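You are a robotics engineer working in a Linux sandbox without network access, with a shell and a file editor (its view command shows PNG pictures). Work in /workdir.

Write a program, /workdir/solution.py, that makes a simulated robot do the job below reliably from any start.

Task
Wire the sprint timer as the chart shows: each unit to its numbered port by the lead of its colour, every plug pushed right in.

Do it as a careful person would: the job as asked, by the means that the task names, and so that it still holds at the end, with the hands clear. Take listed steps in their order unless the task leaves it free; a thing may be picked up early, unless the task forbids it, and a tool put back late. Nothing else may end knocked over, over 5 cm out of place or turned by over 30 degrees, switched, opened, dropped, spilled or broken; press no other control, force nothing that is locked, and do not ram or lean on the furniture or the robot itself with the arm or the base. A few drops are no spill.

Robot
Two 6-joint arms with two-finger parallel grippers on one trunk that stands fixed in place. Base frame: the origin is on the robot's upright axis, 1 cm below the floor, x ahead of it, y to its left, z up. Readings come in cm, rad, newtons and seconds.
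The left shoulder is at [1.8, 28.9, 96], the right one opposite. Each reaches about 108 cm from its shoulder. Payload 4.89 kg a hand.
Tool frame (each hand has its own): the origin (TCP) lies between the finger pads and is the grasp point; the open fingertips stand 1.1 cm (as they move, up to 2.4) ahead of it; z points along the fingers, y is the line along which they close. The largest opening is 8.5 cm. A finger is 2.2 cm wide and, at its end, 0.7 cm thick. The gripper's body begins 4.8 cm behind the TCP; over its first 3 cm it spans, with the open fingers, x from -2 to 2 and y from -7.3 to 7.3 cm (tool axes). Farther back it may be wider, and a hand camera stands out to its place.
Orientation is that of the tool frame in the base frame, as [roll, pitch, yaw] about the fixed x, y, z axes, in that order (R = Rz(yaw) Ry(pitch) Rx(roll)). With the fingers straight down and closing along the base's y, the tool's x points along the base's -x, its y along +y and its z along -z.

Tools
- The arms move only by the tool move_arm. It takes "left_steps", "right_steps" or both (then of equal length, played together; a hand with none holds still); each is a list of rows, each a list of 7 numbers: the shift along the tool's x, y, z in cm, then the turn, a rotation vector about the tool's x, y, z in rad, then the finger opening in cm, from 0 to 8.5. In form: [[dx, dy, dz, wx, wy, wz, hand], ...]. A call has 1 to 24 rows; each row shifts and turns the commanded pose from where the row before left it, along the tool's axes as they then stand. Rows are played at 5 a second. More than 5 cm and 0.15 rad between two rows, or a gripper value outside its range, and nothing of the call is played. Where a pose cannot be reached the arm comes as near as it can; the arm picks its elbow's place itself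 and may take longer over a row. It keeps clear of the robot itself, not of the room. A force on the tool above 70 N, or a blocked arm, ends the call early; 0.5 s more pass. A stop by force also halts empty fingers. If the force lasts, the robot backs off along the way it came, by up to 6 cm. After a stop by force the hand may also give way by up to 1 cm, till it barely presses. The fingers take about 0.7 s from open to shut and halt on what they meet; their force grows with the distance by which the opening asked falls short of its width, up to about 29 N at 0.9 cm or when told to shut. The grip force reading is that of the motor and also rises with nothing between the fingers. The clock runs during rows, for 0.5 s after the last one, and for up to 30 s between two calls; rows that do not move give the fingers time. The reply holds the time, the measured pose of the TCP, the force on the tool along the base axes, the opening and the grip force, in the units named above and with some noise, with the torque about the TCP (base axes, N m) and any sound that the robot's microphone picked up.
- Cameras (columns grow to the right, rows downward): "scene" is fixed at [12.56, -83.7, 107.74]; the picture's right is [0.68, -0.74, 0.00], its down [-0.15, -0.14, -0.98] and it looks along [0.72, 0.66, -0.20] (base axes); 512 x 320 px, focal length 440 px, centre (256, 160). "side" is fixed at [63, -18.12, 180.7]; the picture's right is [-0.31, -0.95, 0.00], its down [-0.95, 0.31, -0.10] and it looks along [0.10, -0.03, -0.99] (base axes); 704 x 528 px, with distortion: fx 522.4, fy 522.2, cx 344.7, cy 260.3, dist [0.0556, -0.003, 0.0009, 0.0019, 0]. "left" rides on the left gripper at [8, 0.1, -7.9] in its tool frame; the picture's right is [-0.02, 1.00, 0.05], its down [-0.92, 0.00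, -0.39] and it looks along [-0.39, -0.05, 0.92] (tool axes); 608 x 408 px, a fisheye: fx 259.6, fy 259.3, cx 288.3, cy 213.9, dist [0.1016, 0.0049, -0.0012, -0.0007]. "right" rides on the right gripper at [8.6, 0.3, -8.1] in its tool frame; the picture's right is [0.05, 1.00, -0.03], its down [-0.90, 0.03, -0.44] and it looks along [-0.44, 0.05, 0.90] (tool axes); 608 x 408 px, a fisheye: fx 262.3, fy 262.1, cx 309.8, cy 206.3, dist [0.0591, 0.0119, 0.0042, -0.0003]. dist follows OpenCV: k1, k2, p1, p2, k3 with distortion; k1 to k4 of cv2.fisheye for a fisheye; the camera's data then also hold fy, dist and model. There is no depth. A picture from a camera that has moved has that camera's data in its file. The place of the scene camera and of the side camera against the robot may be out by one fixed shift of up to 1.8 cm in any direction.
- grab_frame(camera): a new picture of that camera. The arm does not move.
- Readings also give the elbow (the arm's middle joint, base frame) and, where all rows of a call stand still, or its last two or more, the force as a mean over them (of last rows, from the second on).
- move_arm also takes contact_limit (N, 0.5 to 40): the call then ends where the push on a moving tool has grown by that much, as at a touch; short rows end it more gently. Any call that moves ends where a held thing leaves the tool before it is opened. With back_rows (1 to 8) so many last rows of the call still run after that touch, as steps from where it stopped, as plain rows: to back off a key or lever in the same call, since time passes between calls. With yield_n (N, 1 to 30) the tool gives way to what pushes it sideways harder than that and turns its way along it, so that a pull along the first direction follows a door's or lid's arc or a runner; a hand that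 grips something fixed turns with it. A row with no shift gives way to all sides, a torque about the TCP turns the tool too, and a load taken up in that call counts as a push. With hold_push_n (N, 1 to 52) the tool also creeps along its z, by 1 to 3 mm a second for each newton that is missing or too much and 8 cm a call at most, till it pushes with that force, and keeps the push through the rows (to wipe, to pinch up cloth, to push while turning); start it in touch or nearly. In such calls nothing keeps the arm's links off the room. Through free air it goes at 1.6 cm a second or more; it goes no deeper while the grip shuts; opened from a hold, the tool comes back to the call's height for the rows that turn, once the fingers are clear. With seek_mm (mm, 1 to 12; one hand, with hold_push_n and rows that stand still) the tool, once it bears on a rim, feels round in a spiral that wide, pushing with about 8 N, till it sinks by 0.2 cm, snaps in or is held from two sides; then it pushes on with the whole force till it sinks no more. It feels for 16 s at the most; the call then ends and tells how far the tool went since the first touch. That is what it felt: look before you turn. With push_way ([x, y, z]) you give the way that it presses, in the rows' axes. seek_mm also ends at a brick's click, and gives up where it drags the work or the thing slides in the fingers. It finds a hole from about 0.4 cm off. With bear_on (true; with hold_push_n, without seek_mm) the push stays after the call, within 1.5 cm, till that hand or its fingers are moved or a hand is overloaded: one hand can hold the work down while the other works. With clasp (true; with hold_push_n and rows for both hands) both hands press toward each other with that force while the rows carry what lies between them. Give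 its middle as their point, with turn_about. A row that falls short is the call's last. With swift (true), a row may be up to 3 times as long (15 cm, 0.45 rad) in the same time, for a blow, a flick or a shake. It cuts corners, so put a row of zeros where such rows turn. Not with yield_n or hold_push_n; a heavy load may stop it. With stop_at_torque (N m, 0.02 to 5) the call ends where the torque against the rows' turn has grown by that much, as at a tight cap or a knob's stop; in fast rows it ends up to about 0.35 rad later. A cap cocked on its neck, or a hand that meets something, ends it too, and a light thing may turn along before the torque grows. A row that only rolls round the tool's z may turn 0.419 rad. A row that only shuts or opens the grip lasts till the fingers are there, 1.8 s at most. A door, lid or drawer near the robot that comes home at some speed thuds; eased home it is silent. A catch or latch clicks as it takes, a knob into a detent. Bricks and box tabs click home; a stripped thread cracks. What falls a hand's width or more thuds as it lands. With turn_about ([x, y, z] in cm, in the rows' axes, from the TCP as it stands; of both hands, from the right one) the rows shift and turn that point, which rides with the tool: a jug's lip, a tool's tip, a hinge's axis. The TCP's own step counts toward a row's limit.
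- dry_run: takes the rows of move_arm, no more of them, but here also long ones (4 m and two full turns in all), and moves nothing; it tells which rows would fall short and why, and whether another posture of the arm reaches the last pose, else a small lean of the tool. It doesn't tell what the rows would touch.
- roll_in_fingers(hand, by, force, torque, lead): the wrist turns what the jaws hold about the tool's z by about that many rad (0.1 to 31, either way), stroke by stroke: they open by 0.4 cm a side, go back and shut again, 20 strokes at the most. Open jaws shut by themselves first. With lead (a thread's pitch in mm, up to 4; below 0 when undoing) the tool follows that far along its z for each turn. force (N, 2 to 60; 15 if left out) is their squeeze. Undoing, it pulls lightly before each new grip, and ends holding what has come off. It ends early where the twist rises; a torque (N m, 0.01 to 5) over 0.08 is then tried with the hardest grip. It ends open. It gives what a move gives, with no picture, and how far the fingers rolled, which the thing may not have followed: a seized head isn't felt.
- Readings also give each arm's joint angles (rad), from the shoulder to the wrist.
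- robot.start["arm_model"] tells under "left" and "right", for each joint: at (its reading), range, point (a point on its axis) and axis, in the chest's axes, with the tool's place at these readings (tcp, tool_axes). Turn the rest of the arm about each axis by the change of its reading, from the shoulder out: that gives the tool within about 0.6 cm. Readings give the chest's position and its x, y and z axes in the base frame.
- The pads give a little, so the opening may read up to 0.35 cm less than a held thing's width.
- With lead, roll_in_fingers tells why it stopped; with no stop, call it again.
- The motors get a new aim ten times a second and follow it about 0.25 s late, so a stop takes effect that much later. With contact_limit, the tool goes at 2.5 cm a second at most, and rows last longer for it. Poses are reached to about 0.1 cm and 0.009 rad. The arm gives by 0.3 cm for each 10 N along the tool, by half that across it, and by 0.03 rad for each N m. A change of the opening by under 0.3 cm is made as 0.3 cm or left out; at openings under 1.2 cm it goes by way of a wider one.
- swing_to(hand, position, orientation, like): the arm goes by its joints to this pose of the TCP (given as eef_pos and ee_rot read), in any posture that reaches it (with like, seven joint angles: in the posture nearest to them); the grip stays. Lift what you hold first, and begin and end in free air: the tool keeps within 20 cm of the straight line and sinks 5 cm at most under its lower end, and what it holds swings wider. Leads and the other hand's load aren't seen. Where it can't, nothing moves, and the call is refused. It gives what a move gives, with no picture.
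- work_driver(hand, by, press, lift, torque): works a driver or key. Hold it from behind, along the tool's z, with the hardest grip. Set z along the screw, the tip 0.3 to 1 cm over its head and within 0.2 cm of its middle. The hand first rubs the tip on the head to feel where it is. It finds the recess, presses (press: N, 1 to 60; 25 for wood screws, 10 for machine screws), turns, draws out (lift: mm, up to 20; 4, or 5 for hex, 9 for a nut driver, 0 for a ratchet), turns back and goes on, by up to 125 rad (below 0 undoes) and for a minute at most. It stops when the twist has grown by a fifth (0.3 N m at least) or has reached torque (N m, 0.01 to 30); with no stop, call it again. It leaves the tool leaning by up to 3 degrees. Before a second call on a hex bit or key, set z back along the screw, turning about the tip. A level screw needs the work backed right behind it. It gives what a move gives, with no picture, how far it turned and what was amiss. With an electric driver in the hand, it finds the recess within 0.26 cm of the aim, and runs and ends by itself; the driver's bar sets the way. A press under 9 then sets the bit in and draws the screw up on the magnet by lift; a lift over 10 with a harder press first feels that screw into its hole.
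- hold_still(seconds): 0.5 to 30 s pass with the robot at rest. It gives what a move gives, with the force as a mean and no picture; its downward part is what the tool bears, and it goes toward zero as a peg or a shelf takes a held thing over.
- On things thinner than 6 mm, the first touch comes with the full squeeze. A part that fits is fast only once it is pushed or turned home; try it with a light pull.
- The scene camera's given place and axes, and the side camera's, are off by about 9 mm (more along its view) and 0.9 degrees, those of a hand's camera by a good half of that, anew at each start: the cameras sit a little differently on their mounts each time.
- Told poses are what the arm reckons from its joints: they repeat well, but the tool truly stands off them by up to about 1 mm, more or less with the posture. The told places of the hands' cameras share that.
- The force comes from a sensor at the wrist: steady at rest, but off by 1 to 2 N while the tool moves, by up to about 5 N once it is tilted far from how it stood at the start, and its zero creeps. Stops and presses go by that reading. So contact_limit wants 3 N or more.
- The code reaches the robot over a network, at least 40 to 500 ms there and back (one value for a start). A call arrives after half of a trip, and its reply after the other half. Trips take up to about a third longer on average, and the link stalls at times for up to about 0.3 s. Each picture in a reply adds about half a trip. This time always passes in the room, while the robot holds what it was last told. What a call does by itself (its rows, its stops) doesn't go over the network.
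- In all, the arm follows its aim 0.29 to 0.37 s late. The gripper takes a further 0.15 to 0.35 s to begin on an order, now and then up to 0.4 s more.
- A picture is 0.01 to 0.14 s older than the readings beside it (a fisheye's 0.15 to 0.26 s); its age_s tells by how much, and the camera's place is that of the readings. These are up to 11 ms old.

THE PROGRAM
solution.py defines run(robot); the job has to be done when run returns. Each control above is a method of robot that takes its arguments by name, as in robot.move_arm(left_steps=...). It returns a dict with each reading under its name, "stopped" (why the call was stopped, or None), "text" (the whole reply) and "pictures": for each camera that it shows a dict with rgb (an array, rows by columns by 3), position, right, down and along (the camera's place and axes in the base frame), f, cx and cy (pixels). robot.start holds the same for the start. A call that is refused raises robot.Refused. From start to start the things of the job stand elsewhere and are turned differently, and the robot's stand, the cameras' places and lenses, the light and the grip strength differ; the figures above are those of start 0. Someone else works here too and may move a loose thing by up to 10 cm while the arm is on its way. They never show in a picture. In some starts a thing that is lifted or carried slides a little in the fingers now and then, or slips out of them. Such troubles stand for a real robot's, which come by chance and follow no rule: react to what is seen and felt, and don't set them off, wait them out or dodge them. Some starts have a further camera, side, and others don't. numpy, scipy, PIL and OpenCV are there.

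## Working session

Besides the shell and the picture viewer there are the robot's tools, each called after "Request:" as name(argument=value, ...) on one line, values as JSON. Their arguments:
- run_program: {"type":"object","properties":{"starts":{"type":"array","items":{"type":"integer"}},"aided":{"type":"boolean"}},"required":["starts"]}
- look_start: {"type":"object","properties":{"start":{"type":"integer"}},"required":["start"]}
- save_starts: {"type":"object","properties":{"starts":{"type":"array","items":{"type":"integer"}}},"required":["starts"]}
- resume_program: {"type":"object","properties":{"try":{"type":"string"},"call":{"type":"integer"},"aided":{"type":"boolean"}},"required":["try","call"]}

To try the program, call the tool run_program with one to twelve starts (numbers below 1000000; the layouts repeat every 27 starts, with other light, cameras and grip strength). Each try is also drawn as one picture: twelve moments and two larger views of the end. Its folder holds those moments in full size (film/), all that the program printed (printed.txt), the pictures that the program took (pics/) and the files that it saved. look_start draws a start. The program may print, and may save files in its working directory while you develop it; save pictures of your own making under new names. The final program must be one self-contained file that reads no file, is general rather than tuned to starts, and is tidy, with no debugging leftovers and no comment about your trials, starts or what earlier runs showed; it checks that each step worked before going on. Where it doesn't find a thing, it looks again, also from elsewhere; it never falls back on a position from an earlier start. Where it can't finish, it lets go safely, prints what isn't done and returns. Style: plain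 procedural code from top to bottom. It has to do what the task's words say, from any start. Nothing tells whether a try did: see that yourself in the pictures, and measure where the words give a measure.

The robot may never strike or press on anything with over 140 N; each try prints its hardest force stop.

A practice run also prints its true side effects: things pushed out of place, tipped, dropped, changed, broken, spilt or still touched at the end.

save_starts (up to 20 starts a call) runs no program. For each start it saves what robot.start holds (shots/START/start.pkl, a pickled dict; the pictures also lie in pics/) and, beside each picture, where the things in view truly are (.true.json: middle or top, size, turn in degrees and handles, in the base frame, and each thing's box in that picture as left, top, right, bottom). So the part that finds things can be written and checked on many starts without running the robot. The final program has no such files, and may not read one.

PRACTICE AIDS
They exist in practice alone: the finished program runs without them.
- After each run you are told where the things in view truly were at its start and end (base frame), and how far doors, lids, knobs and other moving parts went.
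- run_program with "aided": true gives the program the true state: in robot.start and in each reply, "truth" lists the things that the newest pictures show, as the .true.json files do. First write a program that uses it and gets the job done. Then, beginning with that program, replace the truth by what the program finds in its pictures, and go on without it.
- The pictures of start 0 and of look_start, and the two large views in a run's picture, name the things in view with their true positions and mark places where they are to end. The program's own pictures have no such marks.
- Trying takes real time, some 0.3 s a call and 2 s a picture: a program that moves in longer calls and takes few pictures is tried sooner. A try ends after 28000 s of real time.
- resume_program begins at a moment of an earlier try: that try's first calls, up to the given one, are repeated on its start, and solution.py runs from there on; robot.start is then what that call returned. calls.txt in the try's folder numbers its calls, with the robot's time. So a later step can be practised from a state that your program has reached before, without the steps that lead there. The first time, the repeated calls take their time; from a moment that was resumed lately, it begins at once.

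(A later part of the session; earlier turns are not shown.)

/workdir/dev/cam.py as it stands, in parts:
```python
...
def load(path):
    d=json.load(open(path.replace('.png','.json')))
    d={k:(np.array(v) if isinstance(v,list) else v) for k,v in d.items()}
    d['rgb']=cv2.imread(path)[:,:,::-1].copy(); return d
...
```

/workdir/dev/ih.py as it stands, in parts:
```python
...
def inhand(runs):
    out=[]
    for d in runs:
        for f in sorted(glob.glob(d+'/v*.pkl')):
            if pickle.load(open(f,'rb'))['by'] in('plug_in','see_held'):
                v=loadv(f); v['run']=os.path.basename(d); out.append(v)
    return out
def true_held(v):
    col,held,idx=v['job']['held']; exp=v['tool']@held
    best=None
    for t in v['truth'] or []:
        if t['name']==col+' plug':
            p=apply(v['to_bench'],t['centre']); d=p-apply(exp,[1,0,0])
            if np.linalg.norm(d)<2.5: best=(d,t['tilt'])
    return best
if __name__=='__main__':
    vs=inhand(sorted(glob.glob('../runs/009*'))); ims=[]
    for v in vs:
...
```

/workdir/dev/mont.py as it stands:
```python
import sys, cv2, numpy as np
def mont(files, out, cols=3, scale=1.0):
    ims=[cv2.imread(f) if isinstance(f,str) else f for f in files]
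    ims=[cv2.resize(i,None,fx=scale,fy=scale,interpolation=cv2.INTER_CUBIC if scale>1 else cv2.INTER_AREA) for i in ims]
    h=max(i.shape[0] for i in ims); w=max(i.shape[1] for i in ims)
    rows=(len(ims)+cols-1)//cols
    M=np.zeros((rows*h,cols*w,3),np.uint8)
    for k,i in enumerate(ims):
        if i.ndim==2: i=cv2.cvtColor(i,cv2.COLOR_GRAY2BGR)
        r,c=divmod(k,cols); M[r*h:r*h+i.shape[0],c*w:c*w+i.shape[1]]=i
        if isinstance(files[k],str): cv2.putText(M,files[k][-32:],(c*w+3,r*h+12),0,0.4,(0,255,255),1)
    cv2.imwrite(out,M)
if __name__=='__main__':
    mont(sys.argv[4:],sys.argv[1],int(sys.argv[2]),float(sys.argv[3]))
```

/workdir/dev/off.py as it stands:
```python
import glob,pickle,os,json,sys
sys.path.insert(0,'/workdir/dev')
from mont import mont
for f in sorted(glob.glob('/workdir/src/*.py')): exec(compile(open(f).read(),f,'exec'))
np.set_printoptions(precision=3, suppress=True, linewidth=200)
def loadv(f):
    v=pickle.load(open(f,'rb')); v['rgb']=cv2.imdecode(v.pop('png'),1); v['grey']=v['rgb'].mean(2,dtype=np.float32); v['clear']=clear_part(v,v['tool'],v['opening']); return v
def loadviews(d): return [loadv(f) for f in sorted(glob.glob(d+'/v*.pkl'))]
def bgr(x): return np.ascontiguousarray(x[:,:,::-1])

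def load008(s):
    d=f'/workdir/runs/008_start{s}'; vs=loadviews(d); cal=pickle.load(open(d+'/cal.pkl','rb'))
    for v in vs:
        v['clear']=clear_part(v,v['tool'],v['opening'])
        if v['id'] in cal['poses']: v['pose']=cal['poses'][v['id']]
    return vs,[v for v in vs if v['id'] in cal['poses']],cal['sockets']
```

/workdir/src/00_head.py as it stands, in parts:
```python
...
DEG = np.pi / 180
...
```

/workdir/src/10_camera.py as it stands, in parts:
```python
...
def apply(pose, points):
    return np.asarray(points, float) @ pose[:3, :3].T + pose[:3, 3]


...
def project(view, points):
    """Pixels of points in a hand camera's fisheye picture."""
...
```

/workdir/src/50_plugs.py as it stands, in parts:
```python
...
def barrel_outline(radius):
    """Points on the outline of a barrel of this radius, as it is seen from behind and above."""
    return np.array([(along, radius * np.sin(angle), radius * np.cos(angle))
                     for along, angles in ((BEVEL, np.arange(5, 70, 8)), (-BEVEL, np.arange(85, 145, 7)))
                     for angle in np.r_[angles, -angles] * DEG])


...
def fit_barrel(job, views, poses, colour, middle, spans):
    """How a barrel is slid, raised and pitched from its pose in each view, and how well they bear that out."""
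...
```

View /tmp/b.png

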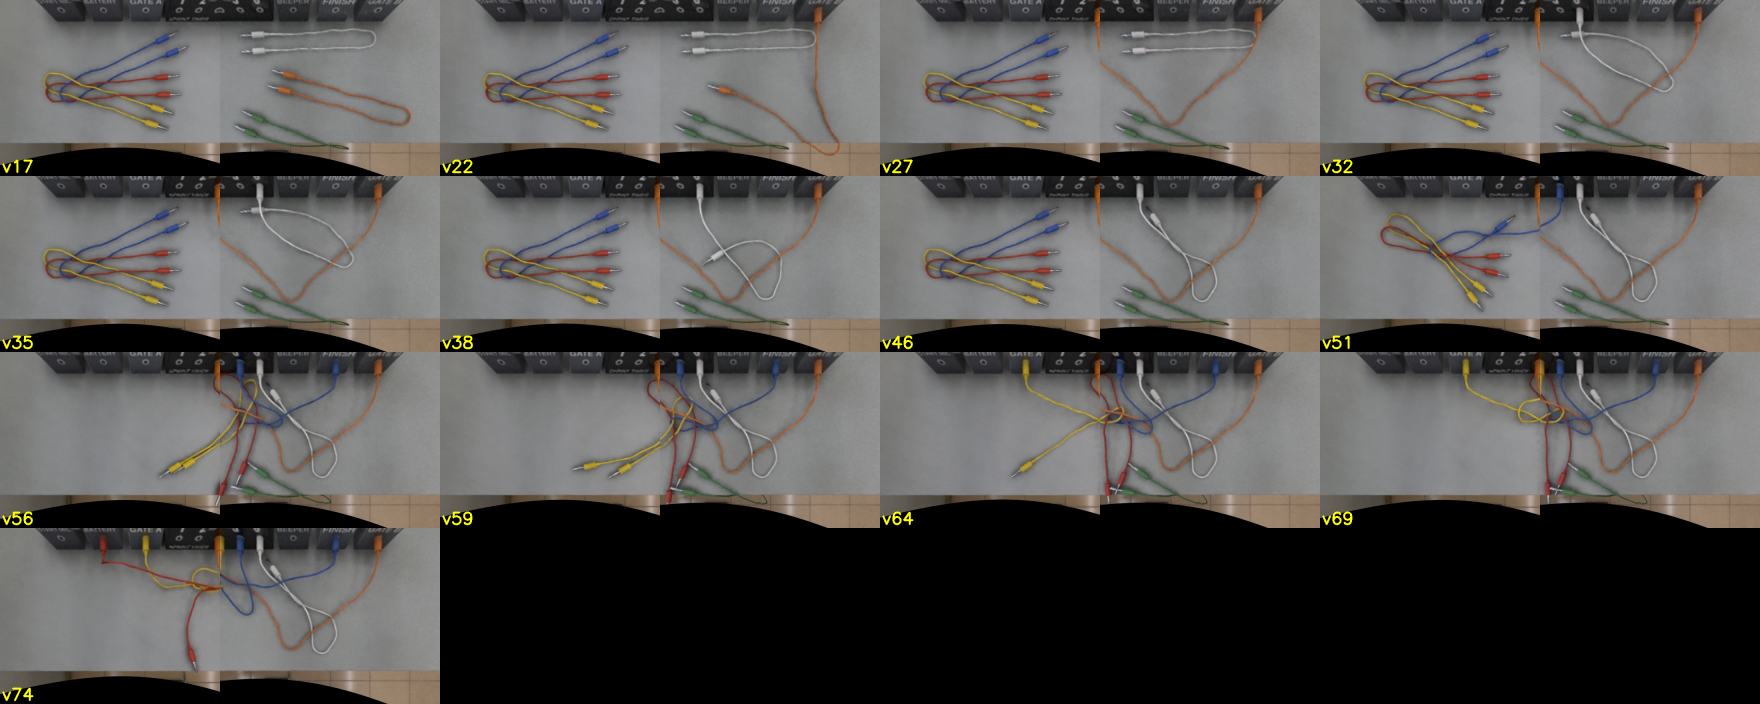

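View /tmp/a.png

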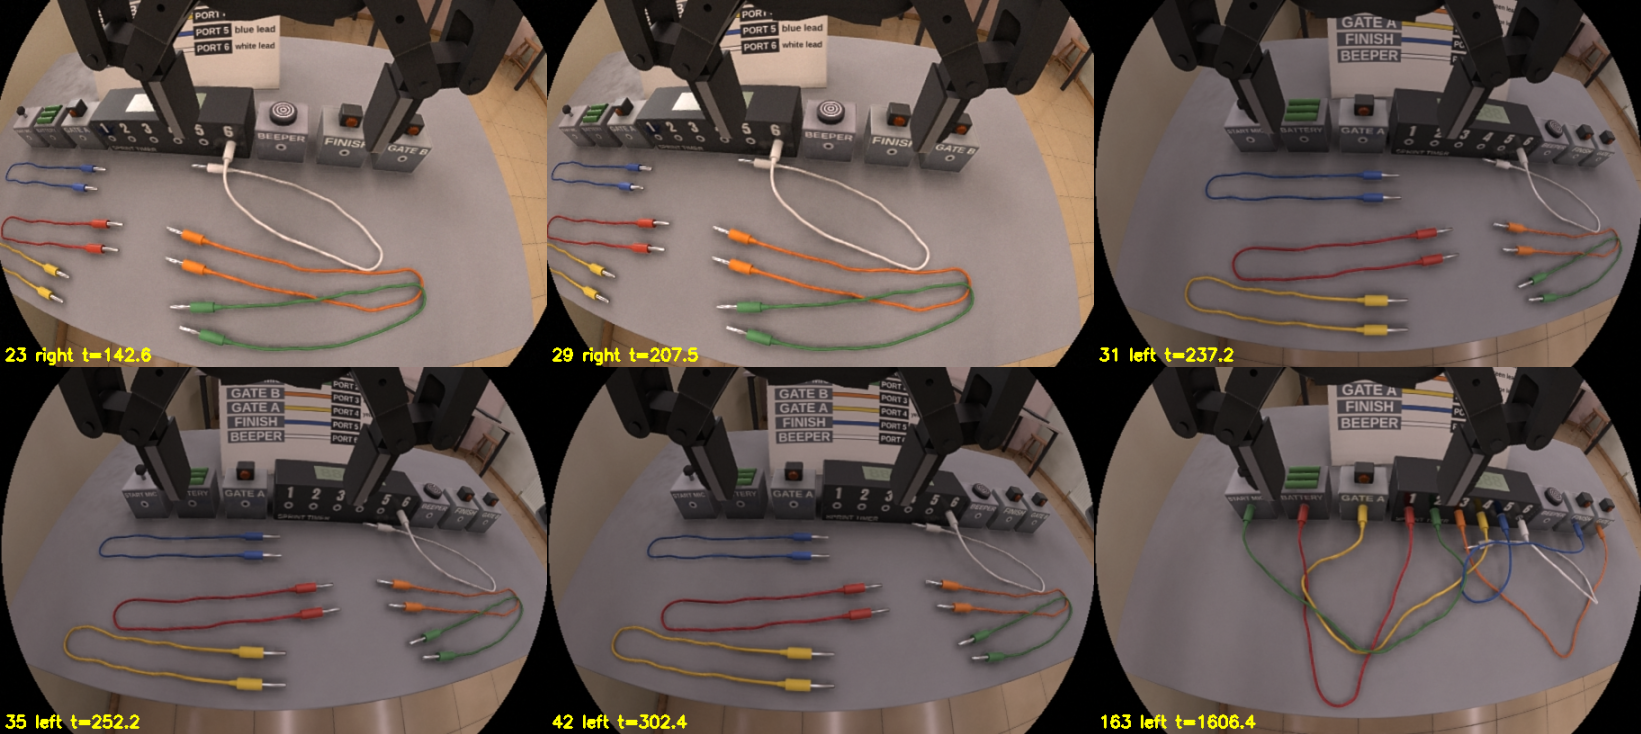

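```bash
cd /workdir/dev && cat > t9.py <<'EOF'
from ih import *
def pairs(prefix,only=None):
    vs=inhand(sorted(glob.glob('../runs/'+prefix+'*')))
    return [(a,b) for a,b in zip(vs,vs[1:]) if b['id']==a['id']+1 and a['tool'][2,3]>b['tool'][2,3]+1 and (only is None or a['job']['held'][0] in only)]
def fit(a,b):
    col,held,idx=b['job']['held']
    return fit_barrel(b['job'],[a,b],[v['tool']@held for v in (a,b)],col,(0,0.3,0),(1.2,1.0,0.4))
def report(a,b,d,s):
    col,held,idx=b['job']['held']; th=true_held(b); c=apply(d,[1,0,0])-X; tip=apply(d,[4.5,0,0])[2]
    tt=th[0][2]+3.5*np.sin((th[1]-90)*DEG-np.arcsin((b['tool']@held)[2,0])) if th else np.nan
    return f"{b['run'][9:]}:{b['id']} {col:6} s{s:.2f} fit {c[0]:.2f} {c[2]:.2f} {np.arcsin(d[2,0])/DEG:.1f} tip {tip:.2f}"+(f" | {th[0][0]:.2f} {th[0][1]:.2f} {th[0][2]:.2f} {th[1]-90} tip {tt:.2f}" if th else ''), tip-tt
if __name__=='__main__':
    ims=[]
    for a,b in pairs(sys.argv[1],['white']):
        d,s=fit(a,b); print(report(a,b,d,s)[0]); held=b['job']['held'][1]; exp=b['tool']@held; c=project(b,apply(exp,[0.3,0,0])).astype(int)
        sh=np.clip(np.minimum(a['shade'],b['shade'])*170,0,255).astype(np.uint8); row=[]
        for im in (bgr(a['rgb']),bgr(b['rgb']),cv2.cvtColor(sh,cv2.COLOR_GRAY2BGR)):
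            im=cv2.resize(im[c[1]-65:c[1]+60,c[0]-25:c[0]+25],None,fx=3,fy=3,interpolation=cv2.INTER_CUBIC)
            if len(row)==2:
                for p in project(b,apply(exp@d,barrel_outline(0.73))): cv2.circle(im,(int((p[0]-c[0]+25)*3+1.5),int((p[1]-c[1]+65)*3+1.5)),1,(255,0,255),-1)
            row.append(im[::-1,::-1])
        im=np.hstack(row).copy(); cv2.putText(im,f"{b['run'][9:]}:{b['id']}",(2,12),0,0.45,(0,255,255)); ims.append(im)
    mont(ims,'/tmp/a.png',4,1)
EOF
python t9.py 010
```

```text
0:27 white  s0.66 fit -0.05 0.01 -22.2 tip -1.31 | -0.08 -0.02 0.09 0 tip 0.09
0:41 white  s0.66 fit 0.06 -0.03 -2.7 tip -0.19 | -0.08 0.01 0.07 0 tip 0.07
1:21 white  s0.59 fit -0.04 -0.10 3.1 tip 0.09 | -0.23 0.03 -0.07 1 tip -0.01
1:29 white  s0.62 fit 0.02 -0.08 -3.8 tip -0.32 | -0.10 -0.04 -0.02 -6 tip -0.40
2:21 white  s0.61 fit -0.12 -0.03 2.3 tip 0.11 | -0.10 -0.01 -0.03 0 tip -0.02
2:26 white  s0.58 fit -0.18 0.07 3.8 tip 0.30 | -0.10 -0.05 0.01 1 tip 0.06
20:21 white  s0.56 fit 0.06 -0.04 -3.4 tip -0.25 | 0.06 -0.08 0.07 0 tip 0.06
20:29 white  s0.60 fit 0.08 -0.10 -5.7 tip -0.45 | -0.08 -0.10 0.00 0 tip 0.00
22:21 white  s0.67 fit 0.00 -0.05 0.0 tip -0.05 | -0.10 -0.03 -0.02 0 tip -0.03
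4:31 white  s0.79 fit 0.04 -0.01 -0.8 tip -0.06 | -0.02 0.06 0.06 0 tip 0.06
4:42 white  s0.68 fit -0.03 -0.30 -6.5 tip -0.69 | -0.57 -0.02 0.02 0 tip 0.03
```

View /tmp/a.png

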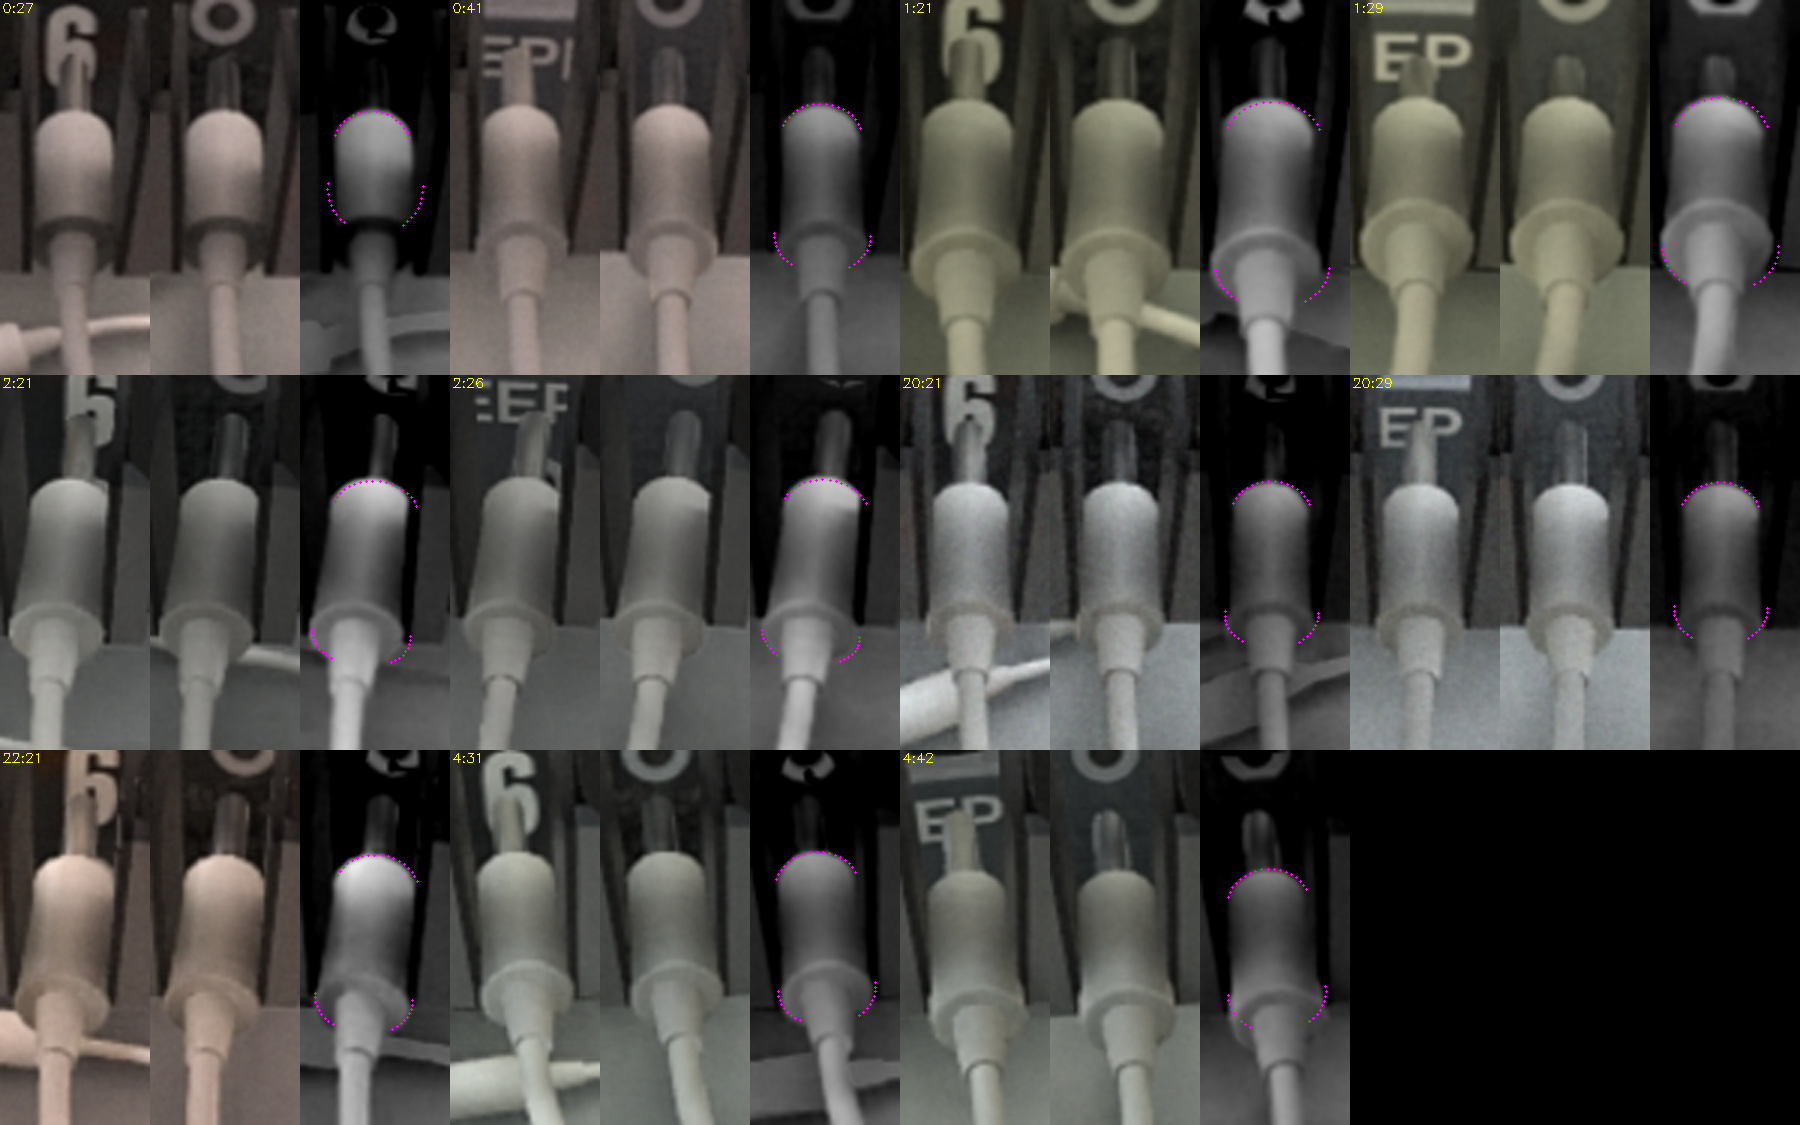

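```bash
cd /workdir/dev && sed -n '/look 36 /,/look 39 /p' ../runs/010_start2/log.txt | grep -v "ok enter  miss=0.[012].*F=.-\?[01]\." | cut -c1-210 | sed 's/ a=/ /;s/ g=[0-9.]*//'; sed -n '/look 42 /,/look 43 /p' ../runs/010_start4/log.txt | cut -c1-150; python - <<'EOF'
from off import *
out=[]
for s in range(27):
    T=[]
    for f in glob.glob(f'../shots/{s}/pics/*.true.json'):
        tr=json.load(open(f)); tr=tr if isinstance(tr,list) else tr['things']; T+=tr
    if s==0: print(sorted(set(t['name'] for t in T)))
EOF
```

```text
   look 36 left see_held 330.3
FIT -0.02,-0.00,-1,s0.89
   mv l NO enter 6 miss=0.58 t=335.9 p=[-4.97, 10.55, 5.8] [0.1, 12.4, 0.0] F=[0.2, -0.3, -0.2] w=1.4 stopped in row 12 (left hand): the force on the tool changed by as much as was asked; the commanded
   mv l NO enter 6 miss=0.57 t=341.3 p=[-4.98, 10.47, 5.65] [0.1, 12.4, 0.0] F=[0.2, 0.1, -0.5] w=1.4 stopped in row 12 (left hand): the force on the tool changed by as much as was asked; the commanded
   mv l NO enter 6 miss=0.73 t=346.6 p=[-5.14, 10.58, 6.27] [-0.4, 12.9, -0.1] F=[-1.0, -0.1, -0.5] w=1.4 stopped in row 10 (left hand): the force on the tool changed by as much as was asked; the comma
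   mv l NO enter 6 miss=0.63 t=352.0 p=[-5.03, 10.69, 5.88] [0.0, 12.3, -0.1] F=[-0.6, -1.4, -1.1] w=1.4 stopped in row 12 (left hand): the force on the tool changed by as much as was asked; the comman
   mv l ok settle  miss=0.07 t=355.5 p=[-5.85, 10.25, 5.94] [0.1, 12.7, -0.2] F=[0.7, 0.4, -0.3] w=1.4  
   mv l NO enter 6 miss=0.67 t=358.4 p=[-5.06, 10.27, 5.84] [0.2, 12.7, -0.2] F=[-0.0, 0.7, -0.5] w=1.4 stopped in row 11 (left hand): the force on the tool changed by as much as was asked; the command
   mv l ok settle  miss=0.10 t=362.1 p=[-5.92, 10.46, 5.35] [0.1, 12.3, 0.4] F=[-0.0, 0.1, -0.2] w=1.4  
   mv l NO enter 6 miss=0.74 t=364.9 p=[-5.15, 10.46, 5.31] [0.1, 12.8, 0.3] F=[-1.2, -0.0, -0.2] w=1.4 stopped in row 11 (left hand): the force on the tool changed by as much as was asked; the command
   mv l NO enter 6 miss=0.72 t=370.5 p=[-5.13, 10.48, 6.52] [0.1, 12.2, -0.2] F=[-0.2, -0.1, -0.6] w=1.4 stopped in row 10 (left hand): the force on the tool changed by as much as was asked; the comman
   mv l ok see_held 8.0 miss=0.08 t=375.0 p=[-7.7, 10.58, 10.02] [0.1, 12.0, 0.3] F=[0.7, -0.1, -0.7] w=1.4  
   look 37 left see_held 376.2
   mv l ok see_held 8.0 miss=0.07 t=379.0 p=[-7.69, 10.58, 6.01] [0.1, 12.0, 0.2] F=[0.5, -0.3, 0.2] w=1.4  
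   look 38 left see_held 380.2
FIT -0.02,-0.00,1,s0.88
   mv l ok settle  miss=0.05 t=383.6 p=[-5.82, 10.55, 5.98] [0.1, 11.0, -0.1] F=[0.1, -0.2, -0.7] w=1.4  
   mv l ok enter 6 miss=0.12 t=387.1 p=[-4.41, 10.52, 5.95] [-0.0, 10.5, -0.2] F=[-0.9, -0.1, -3.0] w=1.4  
   mv l ok push_home  miss=0.42 t=389.6 p=[-2.88, 10.51, 6.02] [-0.0, 10.4, -0.2] F=[-9.4, -0.3, 0.6] w=1.4  
   mv l ok push_home  miss=0.40 t=390.9 p=[-2.56, 10.52, 6.02] [-0.1, 10.3, -0.2] F=[-10.1, -1.0, -0.1] w=1.4  
   mv l ok push_home  miss=0.38 t=392.2 p=[-2.24, 10.5, 6.03] [-0.1, 10.4, -0.2] F=[-10.1, 0.4, 1.3] w=1.4  
   mv l ok push_home  miss=0.50 t=393.5 p=[-2.06, 10.5, 6.05] [-0.1, 10.2, -0.1] F=[-15.2, 0.6, 2.7] w=1.4  ['heard: snap']
   mv l ok push_home  miss=0.16 t=394.6 p=[-2.07, 10.5, 6.04] [-0.1, 10.5, -0.2] F=[-5.0, 0.3, 0.9] w=1.4  
   mv l ok grip  miss=0.16 t=396.5 p=[-2.07, 10.5, 6.05] [-0.1, 10.5, -0.2] F=[-0.2, -0.6, -0.3] w=2.96  
   mv l ok let_go  miss=0.10 t=399.0 p=[-2.51, 10.52, 15.5] [-0.1, 10.6, -0.2] F=[0.5, -0.6, -1.1] w=2.96  
   mv l ok travel  miss=0.06 t=401.7 p=[-13.96, 19.04, 25.01] [-0.1, -0.1, -0.2] F=[0.7, -1.0, -0.9] w=8.53  
   mv r ok travel  miss=0.14 t=404.6 p=[-14.13, -18.97, 25.04] [0.3, 0.4, -0.0] F=[0.4, -0.1, -0.1] w=8.48  
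   look 39 left overview 405.8
   look 42 left see_held 399.8
FIT -0.02,-0.18,-6,s0.68
   mv l ok enter  miss=0.08 t=402.3 p=[-6.14, -18.29, 5.98] a=[0.1, 18.4, -0.1] F=[0.1, -0.1, 0.0] w=1.41 g=37.7  
   mv l NO enter 6 miss=0.27 t=406.0 p=[-4.9, -18.32, 5.88] a=[0.1, 18.3, -0.1] F=[-1.3, 0.1, -0.4] w=1.41 g=38.0 stopped in row 13 (left hand): the f
   mv l ok push_home  miss=0.88 t=408.8 p=[-3.52, -18.33, 5.56] a=[0.1, 16.8, 0.2] F=[-21.9, 0.8, -6.1] w=1.36 g=37.6  
   mv l ok push_home  miss=0.94 t=410.1 p=[-3.29, -18.32, 5.56] a=[0.1, 16.9, 0.2] F=[-22.3, 0.9, -5.7] w=1.36 g=37.5  
   mv l ok push_home  miss=0.92 t=411.6 p=[-2.95, -18.32, 5.54] a=[0.1, 16.9, 0.2] F=[-22.9, 1.2, -5.4] w=1.36 g=38.0  
   mv l ok push_home  miss=1.10 t=412.9 p=[-2.82, -18.34, 5.46] a=[-0.1, 16.9, 0.1] F=[-26.3, 1.3, -7.5] w=1.36 g=38.1  
   mv l ok push_home  miss=0.42 t=414.4 p=[-1.9, -18.34, 5.77] a=[-0.0, 17.9, -0.0] F=[-8.8, -1.4, -4.3] w=0.64 g=36.1  
   mv l ok push_home  miss=0.30 t=415.6 p=[-1.9, -18.34, 5.77] a=[-0.3, 17.9, 0.1] F=[-5.3, -2.5, -5.1] w=0.64 g=37.1  
   mv l ok grip  miss=0.29 t=417.6 p=[-1.9, -18.32, 5.77] a=[-0.3, 17.9, 0.1] F=[-0.1, 0.1, 0.3] w=3.01 g=0.0  
   mv l ok let_go  miss=0.07 t=420.2 p=[-2.74, -18.31, 15.52] a=[-0.3, 18.6, 0.0] F=[0.4, 0.2, -0.4] w=3.01 g=0.0  
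   mv l ok travel  miss=0.10 t=422.6 p=[-2.96, -18.26, 11.05] a=[-0.3, 20.1, 0.0] F=[0.4, 0.2, 0.6] w=8.51 g=0.1  
   look 43 left socket_gap 423.9
['blue lead', 'blue plug', 'green lead', 'green plug', 'orange lead', 'red lead', 'red plug', 'white lead', 'white plug', 'yellow lead', 'yellow plug']
```

```bash
cd /workdir/dev && grep -l seek_mm *.py ../runs/*/solution.py; grep -h -i "seek\|spiral\|sank" ../runs/00[67]*/*.txt | cut -c1-400 | head; grep -h "NO enter" ../runs/010_start2/log.txt | head -1; grep -h "draw_out" ../runs/010_start2/log.txt | grep NO; for s in 0 1 2 4 20 22; do echo $s $(grep -c "NO enter" ../runs/010_start$s/log.txt) $(grep -c "ok enter 6" ../runs/010_start$s/log.txt) $(grep -c "settle" ../runs/010_start$s/log.txt); done; python - <<'EOF'
from t9 import *
E=[]
for a,b in pairs('010',['red','green','blue','yellow']):
    d,s=fit(a,b); t,e=report(a,b,d,s); E.append((e,true_held(b)[0][1] if true_held(b) else np.nan))
    if abs(e)>0.15 or abs(d[2,0])>0.06: print(t)
print(np.nanmean(E,0),np.nanstd(E,0),len(E))
EOF
sed -n '/look 24 /,/look 31 /p' ../runs/010_start22/log.txt | grep "take\|grip" | cut -c1-150
```

```text
e5.py
../runs/007_start2/solution.py
t=62.5 p=[76.66, 2.76, 79.9] a=[-0.5, 5.4, 0.8] F=[-2.0, 0.5, -0.8] M=[-0.03, 0.0, -0.02] w=1.4 g=26.5 stopped in row 3 (left hand): it sank and bears again, or is held from two sides; the commanded pose is now the measured one ['the left tool went since the first touch: [2.14, -0.05, -0.12]', 'heard: snap']
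t=95.6 p=[75.76, -14.75, 79.97] a=[-1.2, 0.9, -0.6] F=[-1.7, 0.0, -0.3] M=[-0.05, 0.01, 0.0] w=1.4 g=26.8 stopped in row 3 (left hand): it sank and bears again, or is held from two sides; the commanded pose is now the measured one ['the left tool went since the first touch: [2.41, -0.28, 0.13]']
t=128.5 p=[76.81, -10.48, 79.95] a=[-0.6, 1.1, 1.4] F=[-2.2, -0.5, -0.2] M=[-0.02, -0.02, -0.01] w=1.4 g=26.7 stopped in row 3 (left hand): it sank and bears again, or is held from two sides; the commanded pose is now the measured one ['the left tool went since the first touch: [3.39, -0.12, 0.38]', 'heard: snap']
   mv r NO enter 6 miss=0.61 t=130.9 p=[-4.83, -11.41, 6.14] a=[-0.1, 9.2, 0.1] F=[-0.2, -0.7, 0.7] w=1.4 g=26.8 stopped in row 11 (right hand): the force on the tool changed by as much as was asked; the commanded pose now lies on the row's line, as far along as  
   mv r NO draw_out 8.0 miss=1.18 t=847.9 p=[-14.24, 4.32, 3.6] a=[-87.2, 12.9, 0.6] F=[3.8, -3.3, 0.5] w=1.36 g=26.5 stopped in row 2 (right hand): the held thing left the tool; the commanded pose is now the measured one 
0 3 11 16
1 2 11 15
2 11 12 16
4 1 9 9
20 5 12 11
22 0 11 16
0:80 blue   s0.82 fit -0.00 -0.04 -1.5 tip -0.14 | -0.08 -0.03 0.11 0 tip 0.12
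0:101 green  s0.70 fit -0.02 -0.10 -1.1 tip -0.17 | -0.09 0.06 -0.01 1 tip 0.03
0:108 green  s0.90 fit -0.00 -0.01 0.4 tip 0.01 | -0.09 -0.04 0.13 1 tip 0.18
2:38 red    s0.88 fit -0.02 0.01 0.8 tip 0.06 | 0.01 -0.01 0.12 3 tip 0.29
2:93 yellow s0.66 fit -0.02 0.01 -0.4 tip -0.01 | -0.09 0.01 0.12 1 tip 0.18
20:36 blue   s0.64 fit 0.02 -0.02 -1.1 tip -0.09 | 0.08 -0.22 0.09 0 tip 0.10
20:72 red    s0.85 fit -0.00 -0.03 -0.8 tip -0.08 | 0.13 -0.12 0.10 0 tip 0.08
20:88 green  s0.85 fit -0.02 -0.03 -0.8 tip -0.08 | 0.05 -0.13 0.12 0 tip 0.11
20:93 green  s0.85 fit -0.00 -0.01 -0.4 tip -0.03 | 0.08 -0.06 0.14 0 tip 0.14
22:59 blue   s0.64 fit 0.02 -0.06 -2.3 tip -0.20 | -0.06 -0.01 0.00 0 tip -0.02
4:55 blue   s0.83 fit -0.00 -0.06 -1.5 tip -0.15 | -0.13 0.04 0.03 0 tip 0.01
[-0.096 -0.028] [0.067 0.059] 47
   mv r NO take 6 miss=0.31 t=159.1 p=[-3.84, -8.13, 3.06] a=[89.8, 0.1, -30.0] F=[1.3, -0.2, 0.8] w=3.05 g=0.0 stopped in row 8 (right hand): the for
   mv r ok grip  miss=0.30 t=160.7 p=[-4.02, -8.21, 3.29] a=[89.9, 0.1, -30.2] F=[1.0, -0.3, 3.9] w=0.0 g=24.4  
   mv r ok grip  miss=0.15 t=162.3 p=[-3.97, -8.2, 3.05] a=[89.8, 0.2, -29.8] F=[1.8, 0.0, 1.3] w=2.95 g=0.1  
   mv r ok take 6 miss=0.07 t=191.6 p=[-3.23, -5.7, 2.92] a=[81.0, 11.8, -30.2] F=[1.5, -0.0, 0.5] w=1.48 g=0.0  
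   mv r ok grip  miss=0.13 t=193.2 p=[-3.23, -5.7, 3.03] a=[80.7, 12.4, -30.3] F=[0.8, 0.5, 2.9] w=0.0 g=27.0  
   mv r ok grip  miss=0.07 t=194.6 p=[-3.2, -5.71, 2.9] a=[81.0, 11.8, -30.3] F=[1.4, -0.5, 0.3] w=1.48 g=0.0  
   mv r ok take 6 miss=0.11 t=223.1 p=[-2.72, -5.96, 2.93] a=[78.0, 19.8, -30.2] F=[0.6, -0.8, 2.3] w=1.48 g=0.0  
   mv r ok grip  miss=0.15 t=224.5 p=[-2.75, -5.92, 3.09] a=[77.7, 20.4, -30.5] F=[0.8, 0.7, 4.0] w=0.0 g=27.6  
   mv r ok grip  miss=0.11 t=225.9 p=[-2.73, -5.94, 2.93] a=[77.9, 19.8, -30.5] F=[1.8, -0.3, 1.7] w=1.48 g=0.1  
```

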